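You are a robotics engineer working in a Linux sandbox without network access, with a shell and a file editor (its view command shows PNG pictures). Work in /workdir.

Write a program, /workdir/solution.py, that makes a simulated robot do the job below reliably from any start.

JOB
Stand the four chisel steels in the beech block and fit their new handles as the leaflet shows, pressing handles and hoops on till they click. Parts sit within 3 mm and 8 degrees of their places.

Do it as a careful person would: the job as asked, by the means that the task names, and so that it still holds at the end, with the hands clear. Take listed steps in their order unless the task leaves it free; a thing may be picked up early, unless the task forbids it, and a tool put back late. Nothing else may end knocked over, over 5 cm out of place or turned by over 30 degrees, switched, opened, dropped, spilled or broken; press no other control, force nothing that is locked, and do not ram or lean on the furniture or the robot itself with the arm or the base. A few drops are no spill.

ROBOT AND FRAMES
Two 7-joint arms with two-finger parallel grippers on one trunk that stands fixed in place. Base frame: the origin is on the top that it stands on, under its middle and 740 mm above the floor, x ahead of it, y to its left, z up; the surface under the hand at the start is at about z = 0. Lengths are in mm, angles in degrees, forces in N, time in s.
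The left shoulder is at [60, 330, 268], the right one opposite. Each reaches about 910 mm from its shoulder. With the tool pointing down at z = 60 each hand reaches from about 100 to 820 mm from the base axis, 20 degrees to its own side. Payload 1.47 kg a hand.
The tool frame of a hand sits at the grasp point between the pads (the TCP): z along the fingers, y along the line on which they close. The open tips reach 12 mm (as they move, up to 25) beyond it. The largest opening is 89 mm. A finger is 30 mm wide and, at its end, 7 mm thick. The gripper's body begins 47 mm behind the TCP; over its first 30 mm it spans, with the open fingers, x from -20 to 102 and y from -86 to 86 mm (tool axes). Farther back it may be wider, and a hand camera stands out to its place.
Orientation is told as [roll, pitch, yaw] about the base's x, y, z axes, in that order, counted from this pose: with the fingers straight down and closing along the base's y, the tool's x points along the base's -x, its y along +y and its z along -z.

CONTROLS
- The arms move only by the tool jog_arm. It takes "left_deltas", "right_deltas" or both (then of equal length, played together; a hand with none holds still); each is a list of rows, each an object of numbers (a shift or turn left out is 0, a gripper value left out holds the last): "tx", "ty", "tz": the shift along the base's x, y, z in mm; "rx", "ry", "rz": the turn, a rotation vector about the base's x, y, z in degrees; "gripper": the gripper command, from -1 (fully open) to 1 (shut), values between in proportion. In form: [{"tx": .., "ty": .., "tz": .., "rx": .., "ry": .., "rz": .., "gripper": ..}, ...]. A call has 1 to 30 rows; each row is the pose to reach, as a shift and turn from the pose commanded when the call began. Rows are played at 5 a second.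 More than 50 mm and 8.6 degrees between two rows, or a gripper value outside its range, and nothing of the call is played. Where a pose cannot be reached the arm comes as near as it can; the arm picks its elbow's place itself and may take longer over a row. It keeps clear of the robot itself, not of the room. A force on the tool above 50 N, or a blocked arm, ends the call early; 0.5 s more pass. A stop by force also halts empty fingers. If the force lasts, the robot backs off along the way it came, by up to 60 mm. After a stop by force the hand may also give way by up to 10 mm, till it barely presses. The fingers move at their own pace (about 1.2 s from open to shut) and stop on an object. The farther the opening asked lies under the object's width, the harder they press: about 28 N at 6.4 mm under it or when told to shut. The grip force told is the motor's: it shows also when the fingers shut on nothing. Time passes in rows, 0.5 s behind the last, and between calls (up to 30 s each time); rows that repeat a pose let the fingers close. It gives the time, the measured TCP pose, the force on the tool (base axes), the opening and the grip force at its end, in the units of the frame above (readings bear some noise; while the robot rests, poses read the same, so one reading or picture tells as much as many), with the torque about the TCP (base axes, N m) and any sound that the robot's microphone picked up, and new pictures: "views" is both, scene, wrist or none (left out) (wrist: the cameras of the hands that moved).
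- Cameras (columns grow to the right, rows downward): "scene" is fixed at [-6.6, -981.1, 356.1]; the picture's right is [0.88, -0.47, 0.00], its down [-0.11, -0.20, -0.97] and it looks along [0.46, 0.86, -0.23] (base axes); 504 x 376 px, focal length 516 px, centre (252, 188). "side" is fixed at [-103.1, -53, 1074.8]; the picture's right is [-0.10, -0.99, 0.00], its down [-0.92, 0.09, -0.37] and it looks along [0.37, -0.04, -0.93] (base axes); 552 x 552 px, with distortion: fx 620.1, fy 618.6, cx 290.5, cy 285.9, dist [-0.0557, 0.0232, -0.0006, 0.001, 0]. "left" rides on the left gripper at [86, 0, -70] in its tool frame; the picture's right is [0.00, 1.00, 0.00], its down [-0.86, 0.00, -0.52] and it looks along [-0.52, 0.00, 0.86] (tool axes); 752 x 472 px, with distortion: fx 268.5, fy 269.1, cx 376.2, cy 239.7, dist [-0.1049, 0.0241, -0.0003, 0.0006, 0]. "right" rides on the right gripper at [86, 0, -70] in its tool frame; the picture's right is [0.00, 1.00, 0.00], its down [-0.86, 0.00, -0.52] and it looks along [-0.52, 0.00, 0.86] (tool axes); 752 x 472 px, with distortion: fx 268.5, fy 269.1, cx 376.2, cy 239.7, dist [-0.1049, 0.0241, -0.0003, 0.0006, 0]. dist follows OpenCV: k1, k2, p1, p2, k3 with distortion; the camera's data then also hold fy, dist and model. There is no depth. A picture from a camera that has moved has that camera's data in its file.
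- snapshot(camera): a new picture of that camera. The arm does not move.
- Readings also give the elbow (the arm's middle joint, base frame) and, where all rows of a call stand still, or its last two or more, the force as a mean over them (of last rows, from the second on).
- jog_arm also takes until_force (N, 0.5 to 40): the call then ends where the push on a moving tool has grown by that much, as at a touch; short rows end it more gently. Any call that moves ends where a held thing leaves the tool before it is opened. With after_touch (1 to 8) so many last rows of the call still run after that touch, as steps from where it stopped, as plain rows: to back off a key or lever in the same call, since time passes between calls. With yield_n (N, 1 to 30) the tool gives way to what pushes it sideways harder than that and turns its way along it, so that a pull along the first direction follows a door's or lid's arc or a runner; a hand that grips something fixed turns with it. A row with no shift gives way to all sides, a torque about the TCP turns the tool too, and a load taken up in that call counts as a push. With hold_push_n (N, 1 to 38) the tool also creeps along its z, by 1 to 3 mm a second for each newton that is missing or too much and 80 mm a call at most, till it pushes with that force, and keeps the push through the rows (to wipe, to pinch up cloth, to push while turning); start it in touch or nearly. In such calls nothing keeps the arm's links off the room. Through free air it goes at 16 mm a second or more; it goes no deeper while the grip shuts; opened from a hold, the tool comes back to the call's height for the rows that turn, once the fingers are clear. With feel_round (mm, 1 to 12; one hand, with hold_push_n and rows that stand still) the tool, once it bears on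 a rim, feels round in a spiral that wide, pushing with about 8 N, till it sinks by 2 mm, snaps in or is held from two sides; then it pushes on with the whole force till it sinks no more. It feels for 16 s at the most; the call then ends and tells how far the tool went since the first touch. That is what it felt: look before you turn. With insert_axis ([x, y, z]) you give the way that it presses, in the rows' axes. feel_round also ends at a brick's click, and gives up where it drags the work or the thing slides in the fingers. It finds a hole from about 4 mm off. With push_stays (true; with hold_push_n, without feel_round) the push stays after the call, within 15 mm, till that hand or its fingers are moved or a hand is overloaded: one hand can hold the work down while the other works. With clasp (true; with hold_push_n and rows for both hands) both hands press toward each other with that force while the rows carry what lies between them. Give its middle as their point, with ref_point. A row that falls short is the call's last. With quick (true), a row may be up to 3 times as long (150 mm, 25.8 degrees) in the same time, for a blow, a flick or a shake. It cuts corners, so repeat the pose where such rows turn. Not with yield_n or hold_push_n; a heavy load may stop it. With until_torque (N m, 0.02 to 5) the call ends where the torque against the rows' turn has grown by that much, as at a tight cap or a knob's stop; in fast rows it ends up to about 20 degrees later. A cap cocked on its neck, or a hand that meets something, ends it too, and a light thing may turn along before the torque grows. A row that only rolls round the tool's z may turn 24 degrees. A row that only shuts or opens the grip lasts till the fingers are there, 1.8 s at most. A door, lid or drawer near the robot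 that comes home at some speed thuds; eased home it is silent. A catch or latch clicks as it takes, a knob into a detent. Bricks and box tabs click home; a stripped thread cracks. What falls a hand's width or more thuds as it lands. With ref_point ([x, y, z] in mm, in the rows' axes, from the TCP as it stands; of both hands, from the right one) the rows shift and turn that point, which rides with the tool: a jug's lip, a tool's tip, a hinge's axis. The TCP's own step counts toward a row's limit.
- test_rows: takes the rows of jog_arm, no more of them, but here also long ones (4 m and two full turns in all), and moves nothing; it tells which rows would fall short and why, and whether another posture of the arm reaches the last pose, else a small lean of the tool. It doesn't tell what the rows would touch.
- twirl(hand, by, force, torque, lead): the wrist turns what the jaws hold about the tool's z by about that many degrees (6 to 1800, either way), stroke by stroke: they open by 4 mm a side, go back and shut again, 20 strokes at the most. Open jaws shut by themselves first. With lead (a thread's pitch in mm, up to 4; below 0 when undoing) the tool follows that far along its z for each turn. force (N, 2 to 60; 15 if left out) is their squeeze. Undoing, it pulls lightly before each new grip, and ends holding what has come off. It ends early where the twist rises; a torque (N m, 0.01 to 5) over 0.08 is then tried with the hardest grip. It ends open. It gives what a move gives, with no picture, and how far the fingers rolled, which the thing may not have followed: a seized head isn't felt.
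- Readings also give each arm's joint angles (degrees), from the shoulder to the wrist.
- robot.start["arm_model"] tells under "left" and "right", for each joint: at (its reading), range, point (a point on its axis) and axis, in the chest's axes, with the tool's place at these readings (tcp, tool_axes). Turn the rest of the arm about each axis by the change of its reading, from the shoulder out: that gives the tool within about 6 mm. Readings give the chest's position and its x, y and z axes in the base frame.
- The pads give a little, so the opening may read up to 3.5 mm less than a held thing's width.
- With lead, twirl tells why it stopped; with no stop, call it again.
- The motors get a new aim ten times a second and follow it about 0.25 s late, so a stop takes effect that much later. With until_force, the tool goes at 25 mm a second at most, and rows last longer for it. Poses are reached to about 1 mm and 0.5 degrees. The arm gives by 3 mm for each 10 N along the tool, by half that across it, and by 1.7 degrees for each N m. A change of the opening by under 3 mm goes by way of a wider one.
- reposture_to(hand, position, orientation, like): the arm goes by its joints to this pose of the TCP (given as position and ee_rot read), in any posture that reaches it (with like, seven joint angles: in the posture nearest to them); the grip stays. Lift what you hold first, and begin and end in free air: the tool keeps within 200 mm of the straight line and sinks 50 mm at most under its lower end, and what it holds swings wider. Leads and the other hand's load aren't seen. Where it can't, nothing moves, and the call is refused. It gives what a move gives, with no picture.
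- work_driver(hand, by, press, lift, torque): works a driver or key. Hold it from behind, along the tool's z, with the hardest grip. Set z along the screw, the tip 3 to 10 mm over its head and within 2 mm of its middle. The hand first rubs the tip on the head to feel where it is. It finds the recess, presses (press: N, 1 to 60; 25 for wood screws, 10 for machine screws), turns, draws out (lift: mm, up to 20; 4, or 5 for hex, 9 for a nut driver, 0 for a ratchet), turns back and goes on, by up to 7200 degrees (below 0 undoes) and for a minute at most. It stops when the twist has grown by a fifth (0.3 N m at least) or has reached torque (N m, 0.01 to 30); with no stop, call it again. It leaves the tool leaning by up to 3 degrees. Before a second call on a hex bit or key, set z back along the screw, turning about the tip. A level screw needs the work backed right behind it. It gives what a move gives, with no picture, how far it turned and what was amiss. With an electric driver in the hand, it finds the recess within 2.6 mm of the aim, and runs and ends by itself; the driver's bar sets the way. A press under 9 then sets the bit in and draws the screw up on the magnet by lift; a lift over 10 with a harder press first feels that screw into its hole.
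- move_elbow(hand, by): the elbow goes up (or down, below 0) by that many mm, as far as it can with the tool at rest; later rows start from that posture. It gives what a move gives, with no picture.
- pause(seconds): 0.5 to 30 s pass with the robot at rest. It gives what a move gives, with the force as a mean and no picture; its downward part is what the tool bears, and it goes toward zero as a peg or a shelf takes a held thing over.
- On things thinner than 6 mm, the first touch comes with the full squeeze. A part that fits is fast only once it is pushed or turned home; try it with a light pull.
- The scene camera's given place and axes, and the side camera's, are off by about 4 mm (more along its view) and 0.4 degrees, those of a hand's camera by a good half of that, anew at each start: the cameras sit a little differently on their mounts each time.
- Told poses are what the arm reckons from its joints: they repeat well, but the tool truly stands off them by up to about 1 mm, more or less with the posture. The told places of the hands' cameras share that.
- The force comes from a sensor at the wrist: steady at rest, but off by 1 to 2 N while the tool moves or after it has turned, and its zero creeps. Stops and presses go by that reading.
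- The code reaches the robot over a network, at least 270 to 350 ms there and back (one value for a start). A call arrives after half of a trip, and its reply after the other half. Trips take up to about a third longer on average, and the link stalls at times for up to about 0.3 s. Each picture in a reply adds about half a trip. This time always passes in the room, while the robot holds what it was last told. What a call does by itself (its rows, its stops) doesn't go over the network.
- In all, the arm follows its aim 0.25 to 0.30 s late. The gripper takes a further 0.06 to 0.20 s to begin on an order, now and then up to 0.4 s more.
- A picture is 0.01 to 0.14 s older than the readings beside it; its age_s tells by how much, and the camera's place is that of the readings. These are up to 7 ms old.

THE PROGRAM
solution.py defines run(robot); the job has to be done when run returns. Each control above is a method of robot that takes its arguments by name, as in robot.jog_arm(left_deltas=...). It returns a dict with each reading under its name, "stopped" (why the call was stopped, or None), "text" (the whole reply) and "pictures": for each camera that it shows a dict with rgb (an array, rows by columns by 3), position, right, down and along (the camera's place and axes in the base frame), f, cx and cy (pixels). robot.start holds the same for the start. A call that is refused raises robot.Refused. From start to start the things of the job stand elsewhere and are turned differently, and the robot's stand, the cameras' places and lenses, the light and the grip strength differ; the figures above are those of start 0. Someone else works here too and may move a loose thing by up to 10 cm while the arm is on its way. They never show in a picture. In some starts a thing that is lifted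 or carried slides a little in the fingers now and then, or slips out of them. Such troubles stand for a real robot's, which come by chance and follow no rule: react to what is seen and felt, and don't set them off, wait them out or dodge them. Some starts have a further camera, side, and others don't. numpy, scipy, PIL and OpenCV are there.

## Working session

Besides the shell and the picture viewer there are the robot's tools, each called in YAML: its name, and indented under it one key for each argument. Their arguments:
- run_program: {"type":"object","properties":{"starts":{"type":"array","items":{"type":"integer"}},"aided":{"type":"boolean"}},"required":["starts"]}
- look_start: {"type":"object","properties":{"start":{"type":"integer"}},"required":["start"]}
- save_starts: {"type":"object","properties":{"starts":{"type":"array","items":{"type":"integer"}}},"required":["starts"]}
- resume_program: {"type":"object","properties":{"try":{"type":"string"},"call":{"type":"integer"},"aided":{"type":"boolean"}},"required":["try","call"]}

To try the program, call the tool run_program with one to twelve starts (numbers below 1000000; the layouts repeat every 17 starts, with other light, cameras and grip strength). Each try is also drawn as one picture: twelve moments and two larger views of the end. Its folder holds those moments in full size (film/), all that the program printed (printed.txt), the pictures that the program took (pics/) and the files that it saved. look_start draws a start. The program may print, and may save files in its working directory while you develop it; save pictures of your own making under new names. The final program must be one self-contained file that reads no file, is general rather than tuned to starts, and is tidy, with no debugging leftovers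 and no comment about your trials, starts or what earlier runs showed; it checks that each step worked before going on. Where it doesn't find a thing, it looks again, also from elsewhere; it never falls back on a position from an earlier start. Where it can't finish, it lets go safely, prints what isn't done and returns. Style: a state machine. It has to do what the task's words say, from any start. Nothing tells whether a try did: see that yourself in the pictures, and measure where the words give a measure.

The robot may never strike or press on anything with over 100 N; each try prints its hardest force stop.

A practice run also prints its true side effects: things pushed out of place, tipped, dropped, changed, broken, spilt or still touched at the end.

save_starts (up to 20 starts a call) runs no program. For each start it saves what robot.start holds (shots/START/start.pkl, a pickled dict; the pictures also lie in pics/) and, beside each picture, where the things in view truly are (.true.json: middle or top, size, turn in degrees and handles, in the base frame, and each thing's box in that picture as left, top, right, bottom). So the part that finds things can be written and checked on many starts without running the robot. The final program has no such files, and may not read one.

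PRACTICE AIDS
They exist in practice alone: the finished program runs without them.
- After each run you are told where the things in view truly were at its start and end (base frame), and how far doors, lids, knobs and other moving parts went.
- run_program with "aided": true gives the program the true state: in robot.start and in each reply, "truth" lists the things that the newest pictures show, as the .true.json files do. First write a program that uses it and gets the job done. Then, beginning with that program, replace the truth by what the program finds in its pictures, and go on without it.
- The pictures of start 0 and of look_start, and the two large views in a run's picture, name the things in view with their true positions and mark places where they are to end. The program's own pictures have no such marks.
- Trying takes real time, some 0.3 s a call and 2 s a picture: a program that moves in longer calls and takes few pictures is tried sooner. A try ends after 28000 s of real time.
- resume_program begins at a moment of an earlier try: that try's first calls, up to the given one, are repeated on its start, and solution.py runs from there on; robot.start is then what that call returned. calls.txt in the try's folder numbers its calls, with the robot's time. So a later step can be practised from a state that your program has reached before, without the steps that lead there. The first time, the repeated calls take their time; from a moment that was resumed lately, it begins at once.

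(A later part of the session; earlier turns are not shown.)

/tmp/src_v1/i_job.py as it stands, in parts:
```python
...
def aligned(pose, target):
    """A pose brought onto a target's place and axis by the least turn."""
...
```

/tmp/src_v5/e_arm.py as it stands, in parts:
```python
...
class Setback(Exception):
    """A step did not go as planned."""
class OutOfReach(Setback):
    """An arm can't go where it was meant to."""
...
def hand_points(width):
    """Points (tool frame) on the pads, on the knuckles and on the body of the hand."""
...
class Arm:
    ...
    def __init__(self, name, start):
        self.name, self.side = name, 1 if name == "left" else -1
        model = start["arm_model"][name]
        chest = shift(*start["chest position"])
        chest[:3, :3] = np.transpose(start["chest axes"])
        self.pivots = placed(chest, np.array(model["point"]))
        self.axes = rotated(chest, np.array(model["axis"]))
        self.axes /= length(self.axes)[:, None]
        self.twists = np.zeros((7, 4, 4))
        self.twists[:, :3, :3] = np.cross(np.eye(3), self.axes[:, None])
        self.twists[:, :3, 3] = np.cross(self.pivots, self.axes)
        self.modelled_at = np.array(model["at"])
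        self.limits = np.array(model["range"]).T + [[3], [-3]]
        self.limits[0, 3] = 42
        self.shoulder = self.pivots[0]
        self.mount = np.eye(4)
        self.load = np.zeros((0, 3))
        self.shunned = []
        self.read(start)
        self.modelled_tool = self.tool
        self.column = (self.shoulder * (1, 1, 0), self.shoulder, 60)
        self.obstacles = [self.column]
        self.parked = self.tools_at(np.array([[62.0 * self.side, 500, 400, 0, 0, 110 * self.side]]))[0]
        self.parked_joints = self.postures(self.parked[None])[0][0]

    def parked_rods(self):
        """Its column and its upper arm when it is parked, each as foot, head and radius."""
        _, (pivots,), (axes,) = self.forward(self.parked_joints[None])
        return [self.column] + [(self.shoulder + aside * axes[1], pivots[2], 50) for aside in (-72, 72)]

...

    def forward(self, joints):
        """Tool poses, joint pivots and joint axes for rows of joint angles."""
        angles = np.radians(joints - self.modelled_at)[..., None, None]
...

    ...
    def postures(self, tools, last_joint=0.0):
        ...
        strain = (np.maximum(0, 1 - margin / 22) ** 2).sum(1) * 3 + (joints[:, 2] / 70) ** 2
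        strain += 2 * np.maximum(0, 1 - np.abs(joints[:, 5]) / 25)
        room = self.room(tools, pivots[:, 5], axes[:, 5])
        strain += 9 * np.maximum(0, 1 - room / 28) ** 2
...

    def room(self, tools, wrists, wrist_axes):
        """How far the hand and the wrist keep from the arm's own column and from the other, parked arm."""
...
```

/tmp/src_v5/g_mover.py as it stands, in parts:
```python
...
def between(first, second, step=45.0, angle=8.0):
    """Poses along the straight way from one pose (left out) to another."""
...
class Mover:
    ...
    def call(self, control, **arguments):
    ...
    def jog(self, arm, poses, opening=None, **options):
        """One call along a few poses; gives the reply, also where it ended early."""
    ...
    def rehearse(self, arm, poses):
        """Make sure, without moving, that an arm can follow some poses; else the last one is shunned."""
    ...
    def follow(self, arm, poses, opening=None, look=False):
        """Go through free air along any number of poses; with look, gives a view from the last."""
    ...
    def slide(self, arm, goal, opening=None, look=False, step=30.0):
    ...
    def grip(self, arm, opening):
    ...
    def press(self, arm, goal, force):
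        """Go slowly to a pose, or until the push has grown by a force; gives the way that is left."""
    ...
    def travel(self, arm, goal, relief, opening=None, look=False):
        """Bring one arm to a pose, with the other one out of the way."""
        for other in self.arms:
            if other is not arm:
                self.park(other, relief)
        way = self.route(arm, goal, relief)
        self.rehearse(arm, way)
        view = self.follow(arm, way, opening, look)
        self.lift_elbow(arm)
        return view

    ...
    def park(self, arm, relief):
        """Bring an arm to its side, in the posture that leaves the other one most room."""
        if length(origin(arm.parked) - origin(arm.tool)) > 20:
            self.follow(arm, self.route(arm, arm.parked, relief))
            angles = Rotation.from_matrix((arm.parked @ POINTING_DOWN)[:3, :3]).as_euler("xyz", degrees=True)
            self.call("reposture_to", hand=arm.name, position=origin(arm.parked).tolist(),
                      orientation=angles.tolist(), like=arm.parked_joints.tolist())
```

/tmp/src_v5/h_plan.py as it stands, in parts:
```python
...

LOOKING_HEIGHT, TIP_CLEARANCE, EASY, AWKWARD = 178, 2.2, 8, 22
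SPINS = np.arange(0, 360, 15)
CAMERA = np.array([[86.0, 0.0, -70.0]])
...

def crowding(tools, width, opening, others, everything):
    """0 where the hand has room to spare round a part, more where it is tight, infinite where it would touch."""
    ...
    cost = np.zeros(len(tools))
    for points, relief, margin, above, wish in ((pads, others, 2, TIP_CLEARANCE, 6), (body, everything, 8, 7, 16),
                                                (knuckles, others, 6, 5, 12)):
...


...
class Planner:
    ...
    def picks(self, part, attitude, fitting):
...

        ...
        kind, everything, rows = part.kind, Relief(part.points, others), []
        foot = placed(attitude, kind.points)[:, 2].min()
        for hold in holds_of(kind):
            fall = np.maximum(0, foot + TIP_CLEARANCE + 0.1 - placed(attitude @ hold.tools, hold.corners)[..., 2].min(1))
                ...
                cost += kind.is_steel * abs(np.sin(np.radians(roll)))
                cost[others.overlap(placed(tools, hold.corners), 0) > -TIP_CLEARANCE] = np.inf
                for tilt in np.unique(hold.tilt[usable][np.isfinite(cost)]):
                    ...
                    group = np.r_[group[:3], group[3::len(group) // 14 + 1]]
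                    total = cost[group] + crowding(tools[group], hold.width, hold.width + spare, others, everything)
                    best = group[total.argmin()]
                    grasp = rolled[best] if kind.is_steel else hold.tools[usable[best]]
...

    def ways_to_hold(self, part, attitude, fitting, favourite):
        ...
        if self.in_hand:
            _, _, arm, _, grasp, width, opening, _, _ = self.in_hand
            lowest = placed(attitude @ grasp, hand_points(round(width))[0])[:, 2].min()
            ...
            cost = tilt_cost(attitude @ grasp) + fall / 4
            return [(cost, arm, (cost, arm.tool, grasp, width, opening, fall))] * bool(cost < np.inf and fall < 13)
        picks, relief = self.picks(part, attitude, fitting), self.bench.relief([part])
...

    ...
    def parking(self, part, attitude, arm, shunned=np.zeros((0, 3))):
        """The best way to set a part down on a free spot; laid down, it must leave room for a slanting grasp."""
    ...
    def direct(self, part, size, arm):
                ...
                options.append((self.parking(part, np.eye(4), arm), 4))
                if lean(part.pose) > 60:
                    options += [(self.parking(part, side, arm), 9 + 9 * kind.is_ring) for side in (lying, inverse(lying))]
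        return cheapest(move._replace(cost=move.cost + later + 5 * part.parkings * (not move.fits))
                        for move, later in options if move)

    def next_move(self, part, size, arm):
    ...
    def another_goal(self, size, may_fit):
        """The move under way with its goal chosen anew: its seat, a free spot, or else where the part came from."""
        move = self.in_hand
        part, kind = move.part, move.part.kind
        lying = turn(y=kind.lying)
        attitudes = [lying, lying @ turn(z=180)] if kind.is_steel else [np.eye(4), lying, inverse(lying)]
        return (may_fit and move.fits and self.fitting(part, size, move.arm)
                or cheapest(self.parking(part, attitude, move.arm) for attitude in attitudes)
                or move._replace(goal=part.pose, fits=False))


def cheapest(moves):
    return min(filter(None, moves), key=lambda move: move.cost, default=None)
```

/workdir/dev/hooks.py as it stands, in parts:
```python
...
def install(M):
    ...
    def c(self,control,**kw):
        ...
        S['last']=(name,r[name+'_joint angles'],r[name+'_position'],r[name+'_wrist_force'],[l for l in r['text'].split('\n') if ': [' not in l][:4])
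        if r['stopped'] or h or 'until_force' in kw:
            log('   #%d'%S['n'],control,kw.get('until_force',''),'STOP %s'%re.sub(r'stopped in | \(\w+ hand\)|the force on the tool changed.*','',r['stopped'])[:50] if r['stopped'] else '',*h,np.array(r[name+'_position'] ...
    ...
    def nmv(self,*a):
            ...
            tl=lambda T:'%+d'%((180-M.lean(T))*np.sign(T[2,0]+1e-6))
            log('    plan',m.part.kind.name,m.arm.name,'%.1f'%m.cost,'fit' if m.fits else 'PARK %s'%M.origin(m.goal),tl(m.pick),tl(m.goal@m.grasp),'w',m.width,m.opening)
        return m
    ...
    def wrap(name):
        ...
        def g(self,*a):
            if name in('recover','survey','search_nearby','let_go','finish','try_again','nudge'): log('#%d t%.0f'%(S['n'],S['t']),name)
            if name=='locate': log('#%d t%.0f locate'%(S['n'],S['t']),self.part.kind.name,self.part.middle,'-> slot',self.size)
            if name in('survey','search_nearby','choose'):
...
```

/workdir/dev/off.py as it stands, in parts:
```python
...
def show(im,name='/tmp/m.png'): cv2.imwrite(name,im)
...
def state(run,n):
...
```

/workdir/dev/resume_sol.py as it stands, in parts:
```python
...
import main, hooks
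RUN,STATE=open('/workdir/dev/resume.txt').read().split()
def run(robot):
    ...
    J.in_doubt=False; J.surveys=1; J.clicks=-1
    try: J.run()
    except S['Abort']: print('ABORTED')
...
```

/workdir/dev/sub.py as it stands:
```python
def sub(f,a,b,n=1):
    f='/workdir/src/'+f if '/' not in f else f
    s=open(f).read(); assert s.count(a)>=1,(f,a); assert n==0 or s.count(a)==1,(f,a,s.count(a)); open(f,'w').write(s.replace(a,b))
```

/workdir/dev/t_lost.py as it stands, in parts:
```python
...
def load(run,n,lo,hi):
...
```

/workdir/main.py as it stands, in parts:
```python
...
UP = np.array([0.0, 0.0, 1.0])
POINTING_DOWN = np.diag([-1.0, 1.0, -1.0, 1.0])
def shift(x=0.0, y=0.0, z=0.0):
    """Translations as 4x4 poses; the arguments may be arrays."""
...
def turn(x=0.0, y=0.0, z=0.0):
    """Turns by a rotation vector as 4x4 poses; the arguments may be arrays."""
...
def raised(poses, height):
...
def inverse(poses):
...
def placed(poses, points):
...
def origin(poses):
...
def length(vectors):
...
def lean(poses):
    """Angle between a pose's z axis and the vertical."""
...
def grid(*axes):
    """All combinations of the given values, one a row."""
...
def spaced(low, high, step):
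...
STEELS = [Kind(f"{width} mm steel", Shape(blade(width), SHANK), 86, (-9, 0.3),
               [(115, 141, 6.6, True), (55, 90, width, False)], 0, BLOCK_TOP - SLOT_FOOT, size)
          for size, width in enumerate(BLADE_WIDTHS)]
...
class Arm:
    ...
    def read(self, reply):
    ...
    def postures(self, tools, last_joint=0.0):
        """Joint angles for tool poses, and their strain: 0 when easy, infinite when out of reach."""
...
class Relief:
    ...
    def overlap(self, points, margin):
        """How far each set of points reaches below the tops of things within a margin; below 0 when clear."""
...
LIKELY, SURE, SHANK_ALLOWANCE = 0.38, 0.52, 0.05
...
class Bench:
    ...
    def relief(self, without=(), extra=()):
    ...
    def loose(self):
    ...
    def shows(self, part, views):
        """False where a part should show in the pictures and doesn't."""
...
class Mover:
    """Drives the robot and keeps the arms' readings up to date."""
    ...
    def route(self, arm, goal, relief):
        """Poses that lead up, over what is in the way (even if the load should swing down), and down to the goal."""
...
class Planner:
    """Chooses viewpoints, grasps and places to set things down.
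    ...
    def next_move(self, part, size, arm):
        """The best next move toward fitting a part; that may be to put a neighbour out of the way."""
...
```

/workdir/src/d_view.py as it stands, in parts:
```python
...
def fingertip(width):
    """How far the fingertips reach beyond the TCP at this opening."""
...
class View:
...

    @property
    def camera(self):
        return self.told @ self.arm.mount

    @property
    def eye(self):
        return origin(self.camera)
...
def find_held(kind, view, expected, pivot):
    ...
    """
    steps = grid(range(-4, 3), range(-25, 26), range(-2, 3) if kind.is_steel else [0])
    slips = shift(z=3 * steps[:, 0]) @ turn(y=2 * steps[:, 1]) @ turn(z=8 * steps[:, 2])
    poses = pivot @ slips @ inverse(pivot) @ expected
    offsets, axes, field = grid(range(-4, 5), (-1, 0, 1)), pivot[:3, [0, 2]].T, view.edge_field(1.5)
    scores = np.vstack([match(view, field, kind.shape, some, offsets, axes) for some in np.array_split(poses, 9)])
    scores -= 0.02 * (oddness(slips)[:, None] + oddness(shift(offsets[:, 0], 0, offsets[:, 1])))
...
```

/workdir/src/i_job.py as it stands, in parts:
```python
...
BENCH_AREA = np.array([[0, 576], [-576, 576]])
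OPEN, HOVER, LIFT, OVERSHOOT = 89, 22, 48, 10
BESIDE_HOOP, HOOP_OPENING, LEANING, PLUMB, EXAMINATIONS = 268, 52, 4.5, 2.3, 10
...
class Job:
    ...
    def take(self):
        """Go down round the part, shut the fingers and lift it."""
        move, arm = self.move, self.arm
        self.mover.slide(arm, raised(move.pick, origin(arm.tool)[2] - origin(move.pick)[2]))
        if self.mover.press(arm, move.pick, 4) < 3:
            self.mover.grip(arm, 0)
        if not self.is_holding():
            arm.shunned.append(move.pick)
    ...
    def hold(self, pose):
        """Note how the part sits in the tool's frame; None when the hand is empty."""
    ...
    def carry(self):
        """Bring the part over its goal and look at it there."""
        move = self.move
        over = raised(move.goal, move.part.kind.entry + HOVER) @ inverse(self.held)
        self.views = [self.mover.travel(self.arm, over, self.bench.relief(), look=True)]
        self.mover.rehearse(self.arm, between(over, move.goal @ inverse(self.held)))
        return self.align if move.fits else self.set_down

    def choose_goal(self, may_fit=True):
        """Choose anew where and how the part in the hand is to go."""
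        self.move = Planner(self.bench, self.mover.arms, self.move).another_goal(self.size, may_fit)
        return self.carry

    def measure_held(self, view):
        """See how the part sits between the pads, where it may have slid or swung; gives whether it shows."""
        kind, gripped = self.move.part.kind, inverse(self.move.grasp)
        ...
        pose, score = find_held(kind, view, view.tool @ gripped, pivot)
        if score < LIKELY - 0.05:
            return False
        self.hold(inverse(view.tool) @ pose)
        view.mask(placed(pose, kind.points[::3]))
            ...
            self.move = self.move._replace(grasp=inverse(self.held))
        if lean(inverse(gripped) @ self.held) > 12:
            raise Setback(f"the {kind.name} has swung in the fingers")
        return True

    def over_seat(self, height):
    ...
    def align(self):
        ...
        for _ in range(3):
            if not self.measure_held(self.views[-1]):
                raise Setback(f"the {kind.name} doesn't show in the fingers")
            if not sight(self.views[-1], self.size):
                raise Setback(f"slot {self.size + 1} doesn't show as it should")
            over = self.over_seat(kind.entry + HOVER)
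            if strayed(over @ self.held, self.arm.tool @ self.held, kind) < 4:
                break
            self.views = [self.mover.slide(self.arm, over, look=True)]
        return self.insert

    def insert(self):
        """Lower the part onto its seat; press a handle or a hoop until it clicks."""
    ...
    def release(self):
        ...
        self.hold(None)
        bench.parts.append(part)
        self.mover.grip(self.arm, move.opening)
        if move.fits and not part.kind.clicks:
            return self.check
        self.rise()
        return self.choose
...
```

```bash
cd /workdir; awk '/locate 30/{p=1} p' runs/023_start75/log.txt | grep -v "sight_slot" | cut -c1-200 | head -40; echo ======; awk '/locate 30/{p=1} p' runs/023_start73/log.txt | grep -v "sight_slot" | cut -c1-200 | head -52
```

```text
#89 t217 locate 30 mm steel [503.5 301.4   8.6] -> slot 3
    fit 30 mm steel 1 0.56 [501.  300.7   9.7] d [-2.4 -0.7  1. ] lean 90 TRUE[1.  0.3 0.3] t90 y-99
    fit 30 mm steel 2 0.63 [500.8 300.8   9.9] d [-0.3  0.1  0.2] lean 90 TRUE[1.2 0.2 0.1] t90 y-99
    plan 30 mm steel left 16.0 fit +45 -44 w 6.6 15.6
   #100 jog_arm 4  [433.4 310.7  33.2] F [0.1 0.  0. ] w 15.6
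   #106 move_elbow   out of reach, approached as far as the arm can: row 1 [ 313.5 -205.5  231.8] F [ 0.5 -0.2  0.6] w 6.8
    held 0.61 [ 1.5 -0.4  1. ] [  3.1 -44.1  -8.4] TRUE[ 0.7  0.2 -1.4] t43 y71 my y-91
!! align: the 30 mm steel has swung in the fingers
#107 t258 recover
#107 t258 try_again
    REHEARSAL failed left [ 325.1 -213.6  245.8] (row 4: the arm is stretched; short by 4.0 mm and 6.0 degrees; another posture of the arm reaches the last pose) [ 121.3   45.6  -76.7   82.  -152.7  -
!! carry: the left arm can't get there
#109 t262 recover
#109 t262 try_again
    REHEARSAL failed left [ 343.7 -221.4  245.8] (row 13: joint 6 at its end (1 is at the shoulder); short by 4.0 mm and 9.0 degrees; another posture of the arm reaches  [ 119.    44.7  -78.1   75.  -
!! carry: the left arm can't get there
#111 t266 recover
#111 t266 try_again
!! carry: no way found for the left arm
#112 t269 recover
#112 t269 try_again
!! carry: no way found for the left arm
#113 t272 recover
#113 t272 try_again
!! carry: no way found for the left arm
#114 t277 recover
#114 t277 try_again
#114 t277 let_go
   #115 jog_arm 3  [ 313.  -205.9  381.5] F [ 0.   0.1 -1. ] w 6.8
   #116 jog_arm 3  [ 313.5 -205.6  322. ] F [ 0.  -0.2 -1.3] w 6.8
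   #117 jog_arm 3  [ 313.7 -205.4  262. ] F [ 0.   0.  -1.4] w 6.8
   #118 jog_arm 3  [ 313.7 -205.4  202.3] F [ 0.   0.1 -1.5] w 6.8
   #119 jog_arm 3  [ 313.7 -205.4  142.3] F [ 0.3  0.1 -1.1] w 6.8
   #120 jog_arm 3 STOP row 15:  [ 313.4 -205.5  110.7] F [ 0.   0.  -1.4] w 6.8
#122 t315 survey
    REHEARSAL failed left [367.1 160.7 230. ] (row 6: the arm is stretched; short by 18.0 mm and 0.0 degrees; another posture of the arm reaches the last pose) [ 125.8   60.4  -89.7   93.8 -122.5  -42
    REHEARSAL failed left [207.1 270.7 230. ] (row 6: the arm is stretched; short by 18.0 mm and 0.0 degrees; another posture of the arm reaches the last pose) [ 125.8   60.4  -89.7   93.8 -122.5  -42
    REHEARSAL failed left [327.1 510.7 230. ] (row 6: the arm is stretched; short by 18.0 mm and 0.0 degrees; another posture of the arm reaches the last pose) [ 125.8   60.4  -89.7   93.8 -122.5  -42
    REHEARSAL failed left [167.1 510.7 230. ] (row 6: the arm is stretched; short by 18.0 mm and 0.0 degrees; another posture of the arm reaches the last pose) [ 125.8   60.4  -89.7   93.8 -122.5  -42
    REHEARSAL failed left [207.1 190.7 230. ] (row 6: the arm is stretched; short by 18.0 mm and 0.0 degrees; another posture of the arm reaches the last pose) [ 125.8   60.4  -89.7   93.8 -122.5  -42
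======
#109 t262 locate 30 mm steel [234.6 -36.9  18.1] -> slot 3
    fit 30 mm steel 1 0.61 [234.4 -36.7  15.8] d [-0.2  0.2 -2.2] lean 94 TRUE[-0.4 -0.3  0.2] t94 y-51
    fit 30 mm steel 2 0.64 [234.4 -36.8  15.7] d [ 0.1 -0.1 -0.2] lean 93 TRUE[-0.4 -0.2  0.3] t94 y-51
    plan 30 mm steel left 14.1 PARK [ 488.9 -149.9   13.5] +3 -4 w 6.6 22.6
   #125 jog_arm 4  [181.4 -79.6  34.8] F [0.1 0.  0.1] w 22.7
    held 0.70 [ 0.6 -0.  -0.6] [ -0.1 -28.1   0. ] TRUE[-1.2  0.8  0.3] t59 y-159 my y15
!! set_down: the 30 mm steel has swung in the fingers
#131 t321 recover
#131 t321 try_again
    held 0.60 [-0.3 -0.1  1.8] [ -3.3 -27.7   6. ] TRUE[-0.2  0.2  1.1] t59 y-171 my y12
!! set_down: the 30 mm steel has swung in the fingers
#135 t329 recover
#135 t329 try_again
    REHEARSAL failed left [168.8 -91.6  89.7] (row 20: the arm would meet the other arm; short by 8.0 mm and 3.0 degrees; another posture of the arm reaches the last  [ -8.1   5.3  38.7 130.3  30.   3
!! carry: the left arm can't get there
#137 t333 recover
#137 t333 try_again
    REHEARSAL failed left [168.8 -91.6  89.7] (row 18: the arm would meet the other arm; short by 8.0 mm and 3.0 degrees; another posture of the arm reaches the last  [ -8.6   0.3  38.  127.4  30.5  4
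!! carry: the left arm can't get there
#139 t336 recover
#139 t336 try_again
    REHEARSAL failed left [168.8 -91.6  89.7] (row 18: the arm would meet the other arm; short by 9.0 mm and 4.0 degrees; another posture of the arm reaches the last  [ -9.   -3.7  36.9 123.9  30.6  5
!! carry: the left arm can't get there
#141 t340 recover
#141 t340 try_again
    REHEARSAL failed left [168.8 -91.6  89.7] (row 18: the arm would meet the other arm; short by 8.0 mm and 3.0 degrees; another posture of the arm reaches the last  [ -9.1  -6.3  35.7 119.2  30.   5
!! carry: the left arm can't get there
#143 t344 recover
#143 t344 try_again
#143 t344 let_go
   #144 jog_arm 3  [459.3  36.4 216.6] F [ 0.   0.3 -0.9] w 6.7
   #145 jog_arm 3  [459.9  36.4 157.1] F [0.  0.4 0.6] w 6.7
   #146 jog_arm 3 STOP row 2:  [459.8  36.7 156.8] F [-0.2  1.  -0.4] w 6.7
#148 t362 survey
    is_in_place 0.74 [-0.5  0.8 -0.2] [0. 0. 0.]
    is_in_place 0.74 [-0.   0.4  0.3] [ 0.  -0.  -0.1]
    shows 0.26 [-0.1 -1.2 -1.4] [-0.6 -0.1  0.2] [461.8 -28.3 219. ]
    fit 30 mm steel 3 0.05 [461.5 -29.1 216.8] d [-0.3 -0.8 -2.3] lean 60 
    found han(225,-480,0)0.73 han(424,-390,0)0.68 han(430,-181,0)0.57 han(158,-125,87)0.40 fer(288,91,0)0.76 fer(171,43,0)0.69 fer(393,279,0)0.67 fer(271,303,87)0.55 hoo(181,-310,0)0.81 hoo(249,-365,0
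#180 t422 locate 30 mm steel [460.8  29.2  19.6] -> slot 3
    fit 30 mm steel 1 0.35 [461.5  28.7  18.6] d [ 0.7 -0.5 -1. ] lean 86 TRUE[-0.5  0.3  0.4] t86 y178
    fit 30 mm steel 2 0.49 [461.4  28.3  19. ] d [ 0.6 -0.8 -0.6] lean 86 TRUE[-0.4  0.7  0. ] t86 y178
    fit 30 mm steel 3 0.52 [461.4  28.4  18.9] d [ 0.   0.  -0.1] lean 86 TRUE[-0.4  0.6  0.1] t86 y178
    plan 30 mm steel left 10.9 PARK [470.3 -92.4  13.6] -3 -4 w 30 46
   #195 jog_arm 4  [461.   27.7  40.7] F [ 0.3 -0.1  0. ] w 45.4
    held 0.73 [ 0.9 -0.3  0.1] [ 0.3 -0.8  0.2] TRUE[-0.1  0.6  0.3] t86 y180 my y2
   #202 jog_arm 3 STOP row 18:  [470.2 -21.6  41.2] F [ 0.1 -0.1  0.3] w 30.1
#204 t496 locate 30 mm steel [470.3 -20.6  18.6] -> slot 3
    fit 30 mm steel 1 0.52 [471.  -20.3  18.9] d [0.7 0.2 0.3] lean 86 TRUE[-1.   0.3  0.1] t86 y-180
    fit 30 mm steel 2 0.61 [471.  -20.6  18.7] d [-0.  -0.3 -0.2] lean 86 TRUE[-1.   0.6  0.3] t86 y-180
    plan 30 mm steel right 8.3 fit +41 -44 w 6.6 22.6
   #216 jog_arm 4  [470.9  46.2  43.2] F [-0.1  0.1  0.2] w 22.7
```

```bash
cd /workdir/dev; cat >> off.py <<'E'
class FakeRobot:
    def __init__(s,n): s.start=pickle.load(open(f'/workdir/shots/{n}/start.pkl','rb'))
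def setup(run,n):
    """bench with stacks, mover, planner"""
    B,_=state(run,n); mv=Mover(FakeRobot(0))
    for p in sorted(B.parts,key=lambda p:p.kind.seat):
        if p.fitted: B.stacks[p.size].append(p)
    return B,mv,Planner(B,mv.arms)
E
ls ../runs/023_start75/dbg/*.pkl | tr '\n' ' '; cat > t_flip.py <<'E'
from off import *
B,mv,P=setup('023_start75',89)
p=[p for p in B.loose() if p.kind is STEELS[3]][0]; p.pose=shift(-2.7,-.6,1.3)@p.pose
m=P.next_move(p,3,mv.arms[0]); arm=m.arm; print(m.cost,m.fits,arm.name,origin(m.pick),180-lean(m.pick),m.pick[:3,2],(m.goal@m.grasp)[:3,2])
arm.tool=raised(m.pick,48); arm.joints=arm.postures(arm.tool[None])[0][0]; B.parts.remove(p); arm.load=placed(inverse(m.grasp),p.kind.points)
way=mv.route(arm,raised(m.goal,64)@m.grasp,B.relief()); j,s=arm.postures(way,arm.joints[6]/2)
for w,a,b in list(zip(way,j,s))[::2]: print(origin(w).round(),a.round(),'%.1f'%b)
print(arm.limits)
E
python t_flip.py; sed -n 100,107p ../runs/023_start75/calls.txt | cut -c1-200
```

```text
../runs/023_start75/dbg/rec.pkl ../runs/023_start75/dbg/state000.pkl ../runs/023_start75/dbg/state036.pkl ../runs/023_start75/dbg/state055.pkl ../runs/023_start75/dbg/state072.pkl ../runs/023_start75/dbg/state089.pkl ../runs/023_start75/dbg/state122.pkl ../runs/023_start75/dbg/state136.pkl ../runs/023_start75/dbg/state140.pkl ../runs/023_start75/dbg/state144.pkl ../runs/023_start75/dbg/state148.pkl ../runs/023_start75/dbg/state152.pkl ../runs/023_start75/dbg/state156.pkl ../runs/023_start75/dbg/state160.pkl ../runs/023_start75/dbg/state164.pkl 14.994469055637467 True left [431.7  311.54  33.83] 43.21068580228908 [ 0.67 -0.11 -0.73] [ 0.61 -0.35 -0.71]
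[432. 312. 121.] [ 26. -12. -32. 178. -11. -29.  -4.] 3.1
[432. 312. 160.] [ 22. -28. -19. 178.  13. -14. -20.] 3.8
[445. 280. 193.] [ 14. -31.  -6. 173.   8.  -5. -24.] 3.4
[456. 246. 216.] [ 13. -31.  -1. 168.   2.   1. -28.] 2.8
[464. 210. 223.] [ 14. -28.   3. 164.  -5.   2. -32.] 2.3
[469. 172. 229.] [ 14. -25.   6. 160. -12.   4. -35.] 1.8
[470. 133. 236.] [ 16. -22.   8. 156. -20.   6. -39.] 1.6
[467.  93. 243.] [ 19. -20.  10. 152. -28.   8. -42.] 1.4
[460.  52. 249.] [ 23. -17.  11. 147. -35.  11. -46.] 1.1
[449.  11. 256.] [ 29. -14.  10. 142. -40.  15. -52.] 0.8
[435. -31. 263.] [ 35. -11.  10. 138. -44.  19. -59.] 0.5
[416. -72. 264.] [ 41.  -8.  10. 133. -48.  22. -66.] 0.3
[ 392. -112.  256.] [ 46.  -3.   9. 130. -54.  25. -72.] 0.1
[ 365. -151.  247.] [ 53.   1.   8. 126. -58.  27. -79.] 0.0
[ 333. -189.  239.] [ 60.   5.   8. 122. -62.  30. -86.] 0.0
[[-172. -113. -172.   42. -172.  -92. -172.]
 [ 172.  115.  172.  178.  172.  175.  172.]]
100 244.1 s jog_arm
101 246.2 s jog_arm
102 248.4 s jog_arm
103 248.8 s test_rows
104 255.7 s jog_arm
105 256.9 s jog_arm
106 258.4 s move_elbow
107 258.8 s test_rows
```

```bash
cd /workdir; python - <<'E'
import sys; sys.path.insert(0,'dev')
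from sub import sub
# arm
sub('e_arm.py','''        self.limits[0, 3] = 42
''','''        self.limits[0, [3, 5]] = 42, 10  # neither the elbow nor the wrist is planned to straighten out
''')
sub('e_arm.py','''        strain += 2 * np.maximum(0, 1 - np.abs(joints[:, 5]) / 25)
''','')
sub('e_arm.py','''pivots[2], 50) for aside''','''pivots[2], 62) for aside''')
sub('e_arm.py','''    def forward(self, joints):''','''    @property
    def is_twisted(self):
        """Whether the wrist has flipped over into a posture that the planner doesn't reckon with."""
        return self.joints[5] < 0 or abs(self.joints[4]) > 125

    def forward(self, joints):''')
# mover
sub('g_mover.py','''            if other is not arm:
                self.park(other, relief)
        way = self.route(arm, goal, relief)
        self.rehearse(arm, way)
        view = self.follow(arm, way, opening, look)
''','''            if other is not arm or arm.is_twisted:
                self.park(other, relief)
        way = self.route(arm, goal, relief)
        self.rehearse(arm, way)
        view = self.follow(arm, way, opening, look)
        if arm.is_twisted:
            arm.shunned.append(goal)
            raise OutOfReach(f"the {arm.name} wrist has flipped over")
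''')
sub('g_mover.py','''        if length(origin(arm.parked) - origin(arm.tool)) > 20:
            self.follow(arm, self.route(arm, arm.parked, relief))
            angles = Rotation.from_matrix((arm.parked @ POINTING_DOWN)[:3, :3]).as_euler("xyz", degrees=True)
            self.call("reposture_to", hand=arm.name, position=origin(arm.parked).tolist(),
                      orientation=angles.tolist(), like=arm.parked_joints.tolist())
''','''        way = origin(arm.parked) - origin(arm.tool)
        if arm.is_twisted:
            self.jog(arm, between(arm.tool, raised(arm.tool, max(way[2], 0) + 40)), views="none")
        elif length(way) > 20:
            self.follow(arm, self.route(arm, arm.parked, relief))
        else:
            return
        angles = Rotation.from_matrix((arm.parked @ POINTING_DOWN)[:3, :3]).as_euler("xyz", degrees=True)
        self.call("reposture_to", hand=arm.name, position=origin(arm.parked).tolist(),
                  orientation=angles.tolist(), like=arm.parked_joints.tolist())
''')
# view
sub('d_view.py','''    steps = grid(range(-4, 3), range(-25, 26), range(-2, 3) if kind.is_steel else [0])
''','''    swings, rolls = (range(-45, 46), range(-2, 3)) if kind.is_steel else (range(-25, 26), [0])
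    steps = grid(range(-4, 3), swings, rolls)
''')
sub('d_view.py','np.array_split(poses, 9)','np.array_split(poses, 16)')
# planner
sub('h_plan.py','''            _, _, arm, _, grasp, width, opening, _, _ = self.in_hand''','''            _, _, arm, pick, grasp, width, opening, _, _ = self.in_hand''')
sub('h_plan.py','''(cost, arm.tool, grasp, width, opening, fall)''','''(cost, pick, grasp, width, opening, fall)''')
sub('h_plan.py','''                if lean(part.pose) > 60:
                    options += [(self.parking(part, side, arm), 9 + 9 * kind.is_ring) for side in (lying, inverse(lying))]
''','''                if lean(part.pose) > 60:
                    options += [(self.parking(part, side, arm), 9 + 9 * kind.is_ring) for side in (lying, inverse(lying))]
                if kind.is_ring and not part.upright:
                    options += [(self.parking(part, turn(y=tilt), arm), 10) for tilt in (-SETTLING_TILT, SETTLING_TILT)]
''')
sub('h_plan.py','''SPINS = np.arange''','''SETTLING_TILT = 28  # a ring that is let go at this tilt settles flat
SPINS = np.arange''')
sub('h_plan.py','''        """The move under way with its goal chosen anew: its seat, a free spot, or else where the part came from."""
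        move = self.in_hand
        part, kind = move.part, move.part.kind
        lying = turn(y=kind.lying)
        attitudes = [lying, lying @ turn(z=180)] if kind.is_steel else [np.eye(4), lying, inverse(lying)]
        return (may_fit and move.fits and self.fitting(part, size, move.arm)
                or cheapest(self.parking(part, attitude, move.arm) for attitude in attitudes)
                or move._replace(goal=part.pose, fits=False))
''','''        """The move under way with its goal chosen anew: its seat, a free spot, or else where the part came from.

        A steel that has swung is laid down as it was taken, since it swings back then.
        """
        part, kind, arm = self.in_hand.part, self.in_hand.part.kind, self.in_hand.arm
        fitting, lying = may_fit and self.fitting(part, size, arm), turn(y=kind.lying)
        attitudes = [np.eye(4), lying, inverse(lying)]
        if kind.is_steel:
            attitudes = [lying, lying @ turn(z=180)]
            self.in_hand = self.in_hand._replace(grasp=inverse(part.pose) @ self.in_hand.pick)
        return (fitting or cheapest(self.parking(part, attitude, arm) for attitude in attitudes)
                or self.in_hand._replace(goal=part.pose, fits=False))
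''')
# job
sub('i_job.py','OPEN, HOVER, LIFT, OVERSHOOT = 89, 22, 48, 10','OPEN, HOVER, LIFT, OVERSHOOT, SWUNG = 89, 22, 48, 10, 12')
sub('i_job.py','''        """Bring the part over its goal and look at it there."""
        move = self.move
        over = raised(move.goal, move.part.kind.entry + HOVER) @ inverse(self.held)
        self.views = [self.mover.travel(self.arm, over, self.bench.relief(), look=True)]
        self.mover.rehearse(self.arm, between(over, move.goal @ inverse(self.held)))
''','''        """Bring the part over its goal, a lying steel so high that it may swing down, and look at it there."""
        move, kind = self.move, self.move.part.kind
        height = kind.height if kind.is_steel and lean(move.goal) > 45 else kind.entry + HOVER
        over = raised(move.goal, height) @ move.grasp
        self.views = [self.mover.travel(self.arm, over, self.bench.relief(), look=True)]
        self.mover.rehearse(self.arm, between(over, move.goal @ move.grasp))
''')
sub('i_job.py','''        self.move = Planner(self.bench, self.mover.arms, self.move).another_goal(self.size, may_fit)
''','''        planner = Planner(self.bench, self.mover.arms, self.move)
        self.move = planner.another_goal(self.size, may_fit and self.move.part is self.part)
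''')
sub('i_job.py','''        """See how the part sits between the pads, where it may have slid or swung; gives whether it shows."""''','''        """See how the part sits between the pads; gives by how much it has swung, or None if it doesn't show."""''')
sub('i_job.py','''        if score < LIKELY - 0.05:
            return False
        self.hold(inverse(view.tool) @ pose)''','''        if score < LIKELY - 0.05:
            return None
        self.hold(inverse(view.tool) @ pose)''')
sub('i_job.py','''        if lean(inverse(gripped) @ self.held) > 12:
            raise Setback(f"the {kind.name} has swung in the fingers")
        return True
''','''        return lean(inverse(gripped) @ self.held)
''')
sub('i_job.py','''            if not self.measure_held(self.views[-1]):
                raise Setback(f"the {kind.name} doesn't show in the fingers")
''','''            swing = self.measure_held(self.views[-1])
            if swing is None or swing > SWUNG:
                raise Setback(f"the {kind.name} doesn't sit in the fingers as it should")
''')
sub('i_job.py','''        self.measure_held(self.views[-1])
        move, arm = self.move, self.arm
        goal = aligned(arm.tool @ self.held, move.goal) @ inverse(self.held)
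        goal = raised(goal, max(-2, self.bench.fixed.overlap(placed(goal, hand_points(round(move.width))[0]), 0) + 0.5))
        self.mover.slide(arm, raised(goal, move.part.kind.entry), step=8)
        self.mover.press(arm, goal, 3)
        self.patience -= 1
        move.part.parkings += 1
        return self.release
''','''        swing = self.measure_held(self.views[-1])
        move, arm, kind = self.move, self.arm, self.move.part.kind
        if swing and swing > SWUNG:
            if kind.is_steel and lean(move.goal) > 45:
                return self.lay_over
            raise Setback(f"the {kind.name} has swung in the fingers")
        goal = aligned(arm.tool @ self.held, move.goal) @ inverse(self.held)
        goal = raised(goal, max(-2, self.bench.fixed.overlap(placed(goal, hand_points(round(move.width))[0]), 0) + 0.5))
        if swing is not None:
            self.mover.slide(arm, raised(goal, kind.entry), step=12)
        self.mover.press(arm, goal, 3)
        return self.release

    def lay_over(self):
        """Stand a steel that has swung down on its cutting edge, and lower its tang so that it swings back."""
        arm, goal, hanging = self.arm, self.move.goal, self.arm.tool @ self.held
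        pinch = placed(inverse(self.held), (fingertip(self.move.width) - 8) * UP[None]) * UP
        standing = shift(*origin(goal) - origin(hanging)) @ hanging
        steels = between(standing, aligned(standing, goal), angle=4)
        tools = shift(*(placed(steels, pinch) - placed(hanging, pinch))[:, 0].T) @ arm.tool
        self.mover.slide(arm, raised(tools[0], 25), step=12)
        self.mover.jog(arm, np.concatenate([tools, tools[-1:]]), until_force=6, views="none")
        return self.release
''')
sub('i_job.py','''        bench.parts.append(part)
        self.mover.grip(self.arm, move.opening)
''','''        bench.parts.append(part)
        part.parkings += not move.fits
        self.patience -= not move.fits
        self.mover.grip(self.arm, move.opening)
''')
E
bash dev/build.sh; cd dev; cat > t_p70.py <<'E'
from off import *
B,mv,P=setup('023_start70',341)
p=B.loose()[0]; arm=mv.arms[1]
tl=lambda T:'%+d'%((180-lean(T))*np.sign(T[2,0]+1e-6))
for k in range(5):
    m=P.next_move(p,3,arm)
    if not m: print(None); break
    j,s=m.arm.postures(m.pick[None]); _,pv,ax=m.arm.forward(j)
    print('%.1f'%m.cost,m.fits,m.arm.name,origin(m.pick),tl(m.pick),m.pick[:3,0],m.pick[:3,2],tl(m.goal@m.grasp),'%.0f'%lean(m.goal),j.round(),s,m.arm.room(m.pick[None],pv[:,5],ax[:,5])); m.arm.shunned.append(m.pick)
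E
python t_p70.py; python t_flip.py | head -3
```

```text
18.3 False right [ 208.02 -340.96   39.91] -31 [ 0.85  0.02 -0.52] [-0.52 -0.01 -0.85] -47 28 [[ -3. -11.   1. 166.  -2.  57.  -2.]] [0.58] [60.28]
21.4 False left [ 206.85 -336.49   38.48] -33 [ 0.84  0.09 -0.53] [-0.49 -0.26 -0.83] -47 28 [[69. 54. -1. 73. 43. 57. 53.]] [0.] [28.8]
23.5 False right [ 203.01 -341.09   31.72] +31 [-0.85 -0.02  0.52] [-0.52 -0.01 -0.85] +47 28 [[-33. -12.  33. 167.   6.  55. 172.]] [4.02] [25.28]
25.7 False right [ 200.14 -348.03   38.77] -28 [ 0.92 -0.23 -0.33] [-0.21  0.43 -0.88] -31 28 [[-19. -23. -12. 176.  14.  52. -23.]] [2.41] [39.59]
26.8 False right [ 202.   -333.63   37.97] -28 [ 0.9   0.27 -0.33] [-0.19 -0.44 -0.88] -31 28 [[ 15. -26.  11. 178. -18.  51.  18.]] [3.09] [25.54]
17.20679040675186 True left [425.43 318.01  32.74] 59.5119091793329 [ 0.82 -0.26 -0.51] [ 0.48 -0.13 -0.87]
[425. 318. 124.] [  -6.  -21.    2.  170.  141.   32. -138.] 1.2
[425. 318. 167.] [  -1.  -32.    0.  169.  133.   22. -127.] 1.7
```

```bash
cd /workdir; python - <<'E'
import sys; sys.path.insert(0,'dev')
from sub import sub
sub('e_arm.py','''        self.limits[0, [3, 5]] = 42, 10  # neither the elbow nor the wrist is planned to straighten out
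''','''        self.limits[0, 3:6], self.limits[1, 4] = (42, -100, 10), 100  # keeps the elbow and the wrist from flipping
''')
E
bash dev/build.sh; cd dev; python t_flip.py | head -3; cd ..; awk '/locate 30/{p=1} p' runs/023_start74/log.txt | grep -v "sight_slot" | cut -c1-170 | head -64
```

```text
17.40163990593977 True right [433.48 311.28  34.32] 28.2191133868607 [ 0.46 -0.09 -0.88] [-0.75  0.43 -0.5 ]
[433. 311. 120.] [ 67.  63.   1.  42. -30.  71. -95.] 2.9
[433. 311. 159.] [ 71.  61.  -8.  42. -22.  73. -99.] inf
#89 t212 locate 30 mm steel [215.8 154.5  14. ] -> slot 3
    fit 30 mm steel 1 0.54 [215.7 154.7  13.4] d [-0.1  0.3 -0.5] lean 89 TRUE[ 1.3 -0.7  1.6] t90 y-123
    fit 30 mm steel 2 0.65 [216.1 154.6  14. ] d [ 0.4 -0.1  0.5] lean 90 TRUE[ 0.9 -0.6  1. ] t90 y-123
    plan 30 mm steel right 15.1 PARK [459.   38.7  13.3] +8 -8 w 30 46
   #102 jog_arm 4  [204.1 158.2  37.6] F [-0.2  0.   0. ] w 46.1
   #103 jog_arm  STOP row 3: the held thing left the tool; the commanded [201.8 158.7  40.9] F [ 0.  -0.3  0. ] w 0.0
!! take: the right fingers were stopped: stopped in row 3 (right hand): the held thing left the tool; the commanded pose is now the measured one
#103 t249 recover
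#105 t252 search_nearby
    is_in_place 0.85 [-0.4 -0.4 -0.5] [-0.  0. -0.]
    is_in_place 0.79 [ 0.5 -0.1 -0.3] [0.  0.  0.1]
    shows 0.13 [-0.8  1.9 -0.6] [0.7 0.4 1. ] [216.1 154.6  14. ]
    fit 30 mm steel 4 0.22 [216.9 162.1  11. ] d [ 0.9  7.5 -2.9] lean 93 TRUE[4.1 3.9 4. ] t90 y-128
    found han(170,-171,0)0.78 han(495,-133,0)0.76 han(533,-252,0)0.72 han(432,-46,0)0.68 fer(250,-27,0)0.83 fer(261,346,0)0.81 fer(421,13,0)0.78 fer(240,198,0)0.72 hoo(37
#119 t291 locate 30 mm steel [220.2 166.   13.6] -> slot 3
    fit 30 mm steel 1 0.57 [220.1 166.5  13.5] d [-0.1  0.5 -0.1] lean 90 TRUE[ 0.9 -0.5  1.5] t90 y-128
    fit 30 mm steel 2 0.66 [220.2 166.4  13.5] d [ 0.1 -0.1  0. ] lean 90 TRUE[ 0.8 -0.4  1.5] t90 y-128
    plan 30 mm steel left 20.2 PARK [459.   -1.3  13.3] -29 -34 w 6.6 22.6
   #129 jog_arm 4  [169.5 207.4  38.4] F [ 0.2 -0.1  0.3] w 22.8
   #133 jog_arm  STOP row 9: the held thing left the tool; the commanded [275.8 154.2 270.7] F [ 0.  -0.7  1.1] w 0.0
!! carry: the left arm was stopped: stopped in row 9 (left hand): the held thing left the tool; the commanded pose is now the measured one ('left', [35.5, -18.6, 8.6, 127
#133 t323 recover
!! a 30 mm steel is not where it was
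#135 t327 search_nearby
    is_in_place 0.88 [-0.6 -0.3 -0.2] [-0.   0.  -0.1]
    is_in_place 0.78 [ 0.5  0.2 -0.1] [ 0.  0. -0.]
    found han(170,-171,0)0.78 han(495,-133,0)0.76 han(533,-252,0)0.72 han(432,-46,0)0.68 fer(250,-27,0)0.83 fer(261,346,0)0.81 fer(421,13,0)0.78 fer(240,198,0)0.72 hoo(37
#143 t346 locate 30 mm steel [175.7 209.9  11.1] -> slot 3
    fit 30 mm steel 1 0.59 [175.6 210.   10.3] d [-0.1  0.2 -0.7] lean 93 TRUE[ 1.4 -1.   1.7] t93 y-135
    fit 30 mm steel 2 0.65 [175.8 209.6  11.2] d [ 0.2 -0.4  0.9] lean 93 TRUE[ 1.2 -0.6  0.8] t93 y-135
    plan 30 mm steel right 18.8 PARK [459.   38.7  13.3] -11 -19 w 30 46
    REHEARSAL failed right [173.5 211.9  59. ] (row 26: the arm would meet the other arm; short by 12.0 mm and 1.0 degrees; another posture of the arm reaches the last [-
!! approach: the right arm can't get there
#151 t365 recover
#152 t367 locate 30 mm steel [175.8 209.6  11.2] -> slot 3
    fit 30 mm steel 1 0.51 [175.4 210.5   9.3] d [-0.4  0.8 -1.9] lean 92 TRUE[ 1.6 -1.5  2.7] t93 y-135
    fit 30 mm steel 2 0.58 [175.8 209.8  10.6] d [ 0.4 -0.6  1.3] lean 93 TRUE[ 1.2 -0.8  1.4] t93 y-135
    plan 30 mm steel left 21.5 PARK [459.   38.7  13.3] -27 -34 w 6.6 22.6
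   #163 jog_arm 4  [135.7 249.7  33.2] F [-0.1  0.2 -0.1] w 22.8
   #167 jog_arm  STOP row 12: the held thing left the tool; the commande heard: thud [383.3 162.9 207.9] F [ 0.6  0.3 -1.2] w 0.0
!! carry: the left arm was stopped: stopped in row 12 (left hand): the held thing left the tool; the commanded pose is now the measured one ('left', [26.3, -2.6, 13.3, 12
#167 t400 recover
!! a 30 mm steel is not where it was
#169 t404 search_nearby
    is_in_place 0.84 [-0.6 -0.   0.1] [-0.  -0.  -0.1]
    is_in_place 0.82 [ 0.3  0.4 -0.1] [0. 0. 0.]
    found han(170,-171,0)0.78 han(495,-133,0)0.76 han(533,-252,0)0.72 han(432,-46,0)0.68 fer(250,-27,0)0.83 fer(261,346,0)0.81 fer(421,13,0)0.78 fer(240,198,0)0.72 hoo(37
#177 t420 survey
    is_in_place 0.84 [-0.6 -0.8 -0.3] [-0.   0.  -0.1]
    is_in_place 0.83 [0.  0.  0.1] [-0.  0.  0.]
    found han(170,-171,0)0.78 han(495,-133,0)0.76 han(533,-252,0)0.72 han(432,-46,0)0.68 fer(250,-27,0)0.83 fer(261,346,0)0.81 fer(421,13,0)0.78 fer(240,198,0)0.72 hoo(37
#212 t504 locate 30 mm steel [234.5 123.4  18.8] -> slot 3
    fit 30 mm steel 1 0.49 [234.8 123.3  17.6] d [ 0.3 -0.1 -1.2] lean 86 TRUE[ 0.2 -0.3  1.4] t86 y-158
    fit 30 mm steel 2 0.59 [234.7 123.2  18. ] d [-0.2 -0.1  0.4] lean 86 TRUE[ 0.3 -0.2  1. ] t86 y-158
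    plan 30 mm steel right 13.0 PARK [459.   -1.3  13.3] +10 +10 w 30 46
   #229 jog_arm 4  [231.6 130.3  41.3] F [-0.2  0.1  0.2] w 45.6
    held 0.74 [-1.   0.5 -1.7] [-0.1 -1.7 -0.5] TRUE[0.8 0.7 0.7] t86 y-180 my y-2
   #236 jog_arm 3 STOP row 18:  [459.5  80.4  42.2] F [-0.3 -0.5  0.3] w 30.0
#238 t584 locate 30 mm steel [459.   70.6  18.4] -> slot 3
    fit 30 mm steel 1 0.41 [459.9  72.   17.5] d [ 0.9  1.5 -0.9] lean 85 TRUE[ 0.1 -1.   1.5] t86 y-180
    fit 30 mm steel 2 0.55 [459.7  71.8  18.1] d [-0.2 -0.2  0.6] lean 86 TRUE[ 0.3 -0.8  0.9] t86 y-180
    plan 30 mm steel left 7.9 fit +41 -45 w 6.6 22.6
   #251 jog_arm 4  [459.9 138.6  42.4] F [-0.2  0.3  0.7] w 22.4
    held 0.60 [-1.2  0.5 -0.7] [-0.   0.8 -0.9] TRUE[ 0.1 -0.6  0.2] t0 y89 my y-91
```

```bash
cd /workdir/dev; cat > t_p74.py <<'E'
from off import *
tl=lambda T:'%+d'%((180-lean(T))*np.sign(T[2,0]+1e-6))
def contact(m):
    lo,hi,w,_=[h for h in m.part.kind.holds if h[2]==m.width][0]
    x,_,z=placed(inverse(m.grasp),spaced(lo,hi,1)[:,None]*UP).T; tip=fingertip(w)
    ins=np.minimum(15-abs(x),tip-z); return 'L%d max%.1f'%((ins>0).sum(),ins.max())
for run,n in (('023_start74',119),('023_start74',143),('023_start73',109),('023_start75',89),('023_start74',238),('023_start74',89)):
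    B,mv,P=setup(run,n); p=[p for p in B.loose() if p.kind is STEELS[3]][0]
    for k in range(2):
        m=P.next_move(p,3,mv.arms[0]); c=placed(m.pick,grid((-15,15),(-m.width/2-8,m.width/2+8),[fingertip(m.width)]))
        print(run,n,'%.1f'%m.cost,m.fits,m.arm.name,m.width,origin(m.pick),tl(m.pick),'slope %.0f'%np.degrees(np.arcsin(m.pick[2,1])),tl(m.goal@m.grasp),contact(m),'tips',c[:,2].min().round(1),'tang z',placed(p.pose,UP[None]*128)[0,2].round(1)); m.arm.shunned.append(m.pick)
E
python t_p74.py
```

```text
023_start74 119 24.5 False right 23 [244.49 201.92  39.17] +0 slope -0 +0 L14 max10.0 tips 13.7 tang z 13.6
023_start74 119 24.8 False right 23 [244.49 201.92  39.17] +0 slope 0 +0 L14 max10.0 tips 13.7 tang z 13.6
023_start74 143 20.9 False left 6.6 [139.07 246.07  33.27] -26 slope -0 -34 L10 max3.2 tips 3.9 tang z 8.1
023_start74 143 25.1 False right 30 [173.35 212.    33.93] -11 slope -0 -19 L21 max4.2 tips 6.1 tang z 8.1
023_start73 109 13.0 False left 30 [225.43 -44.13  40.49] +3 slope 0 -4 L23 max2.1 tips 14.4 tang z 14.8
023_start73 109 13.5 False left 6.6 [180.44 -80.41  32.28] +3 slope 0 -4 L16 max7.0 tips 6.2 tang z 14.8
023_start75 89 17.6 True right 6.6 [436.18 311.88  33.02] -28 slope -1 +60 L12 max5.0 tips 3.5 tang z 10.4
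023_start75 89 18.8 True right 6.6 [437.89 311.62  32.42] +43 slope 1 -45 L13 max4.7 tips 3.6 tang z 10.4
023_start74 238 7.9 True left 6.6 [458.82 137.88  43.06] +41 slope -1 -45 L16 max5.8 tips 14.1 tang z 22.3
023_start74 238 8.5 True left 30 [458.79  85.71  42.73] +41 slope -1 -45 L10 max3.4 tips 13.7 tang z 22.3
023_start74 89 15.4 False right 30 [209.19 158.69  39.49] +0 slope -0 -4 L0 max-0.3 tips 14.3 tang z 14.0
023_start74 89 16.8 False left 30 [203.23 158.54  38.03] -8 slope -8 -8 L21 max0.9 tips 9.9 tang z 14.0
```

```bash
cd /workdir; python - <<'E'
import sys; sys.path.insert(0,'dev')
from sub import sub
sub('h_plan.py','''LOOKING_HEIGHT, TIP_CLEARANCE, EASY, AWKWARD = 178, 2.2, 8, 22
''','''LOOKING_HEIGHT, EASY, AWKWARD = 178, 8, 22
TIP_CLEARANCE, FELT_CLEARANCE = 2.2, 0.7  # of the fingertips over the ground: as seen, and when they feel for it
''')
sub('h_plan.py','def crowding(tools, width, opening, others, everything):','def crowding(tools, width, opening, others, everything, clearance=TIP_CLEARANCE):')
sub('h_plan.py','((pads, others, 2, TIP_CLEARANCE, 6),','((pads, others, 2, clearance, 6),')
sub('h_plan.py','''        foot = placed(attitude, kind.points)[:, 2].min()
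        for hold''','''        foot, clearance = placed(attitude, kind.points)[:, 2].min(), FELT_CLEARANCE if kind.is_steel else TIP_CLEARANCE
        for hold''')
sub('h_plan.py','''hold.corners), 0) > -TIP_CLEARANCE] = np.inf''','''hold.corners), 0) > -clearance] = np.inf''')
sub('h_plan.py','''                    total = cost[group] + crowding(tools[group], hold.width, hold.width + spare, others, everything)
''','''                    total = cost[group] + crowding(tools[group], hold.width, hold.width + spare, others, everything,
                                                   clearance)
''')
sub('i_job.py','''        """Go down round the part, shut the fingers and lift it."""
        move, arm = self.move, self.arm
        self.mover.slide(arm, raised(move.pick, origin(arm.tool)[2] - origin(move.pick)[2]))
        if self.mover.press(arm, move.pick, 4) < 3:
            self.mover.grip(arm, 0)
''','''        """Go down round the part, shut the fingers and lift it; for a grasp close to the ground, feel for that."""
        move, arm = self.move, self.arm
        room = -self.bench.fixed.overlap(placed(move.pick, hand_points(round(move.width))[0]), 0)
        growth = max(0, fingertip(move.width) - fingertip(move.opening))
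        beyond = (room + growth + 2.5) * (room < TIP_CLEARANCE - 0.1)
        self.mover.slide(arm, raised(move.pick, origin(arm.tool)[2] - origin(move.pick)[2]))
        if self.mover.press(arm, raised(move.pick, -beyond), 4) < beyond + 3:
            if beyond:
                self.mover.slide(arm, raised(arm.tool, growth + FELT_CLEARANCE))
            self.mover.grip(arm, 0)
''')
sub('/workdir/dev/hooks.py',"""'w',m.width,m.opening)""","""'w',m.width,m.opening,'z %.1f'%m.pick[2,3])""")
sub('/workdir/dev/hooks.py',"""'try_again','nudge'): log""","""'try_again','nudge','lay_over'): log""")
sub('/workdir/dev/hooks.py',"""'try_again','nudge'):
        if has""","""'try_again','nudge','lay_over'):
        if has""")
sub('/workdir/dev/hooks.py',"""        if r['stopped'] or h or 'until_force' in kw:""","""        if r['stopped'] or h or 'until_force' in kw or sys._getframe(2).f_code.co_name=='take':""")
s=open('dev/resume_sol.py').read().replace("RUN,STATE=open('/workdir/dev/resume.txt').read().split()","RUN,STATE,*STOP=open('/workdir/dev/resume.txt').read().split()").replace("    try: J.run()","""    ch=J.choose
    def choose():
        if STOP and sum(map(len,B.stacks))>=int(STOP[0]): return None
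        return ch()
    J.choose=choose
    try: J.run()""")
open('dev/resume_sol.py','w').write(s)
E
bash dev/build.sh; cp dev/resume_sol.py solution.py; echo "023_start74 89 4" > dev/resume.txt
```

```text
(no output)
```

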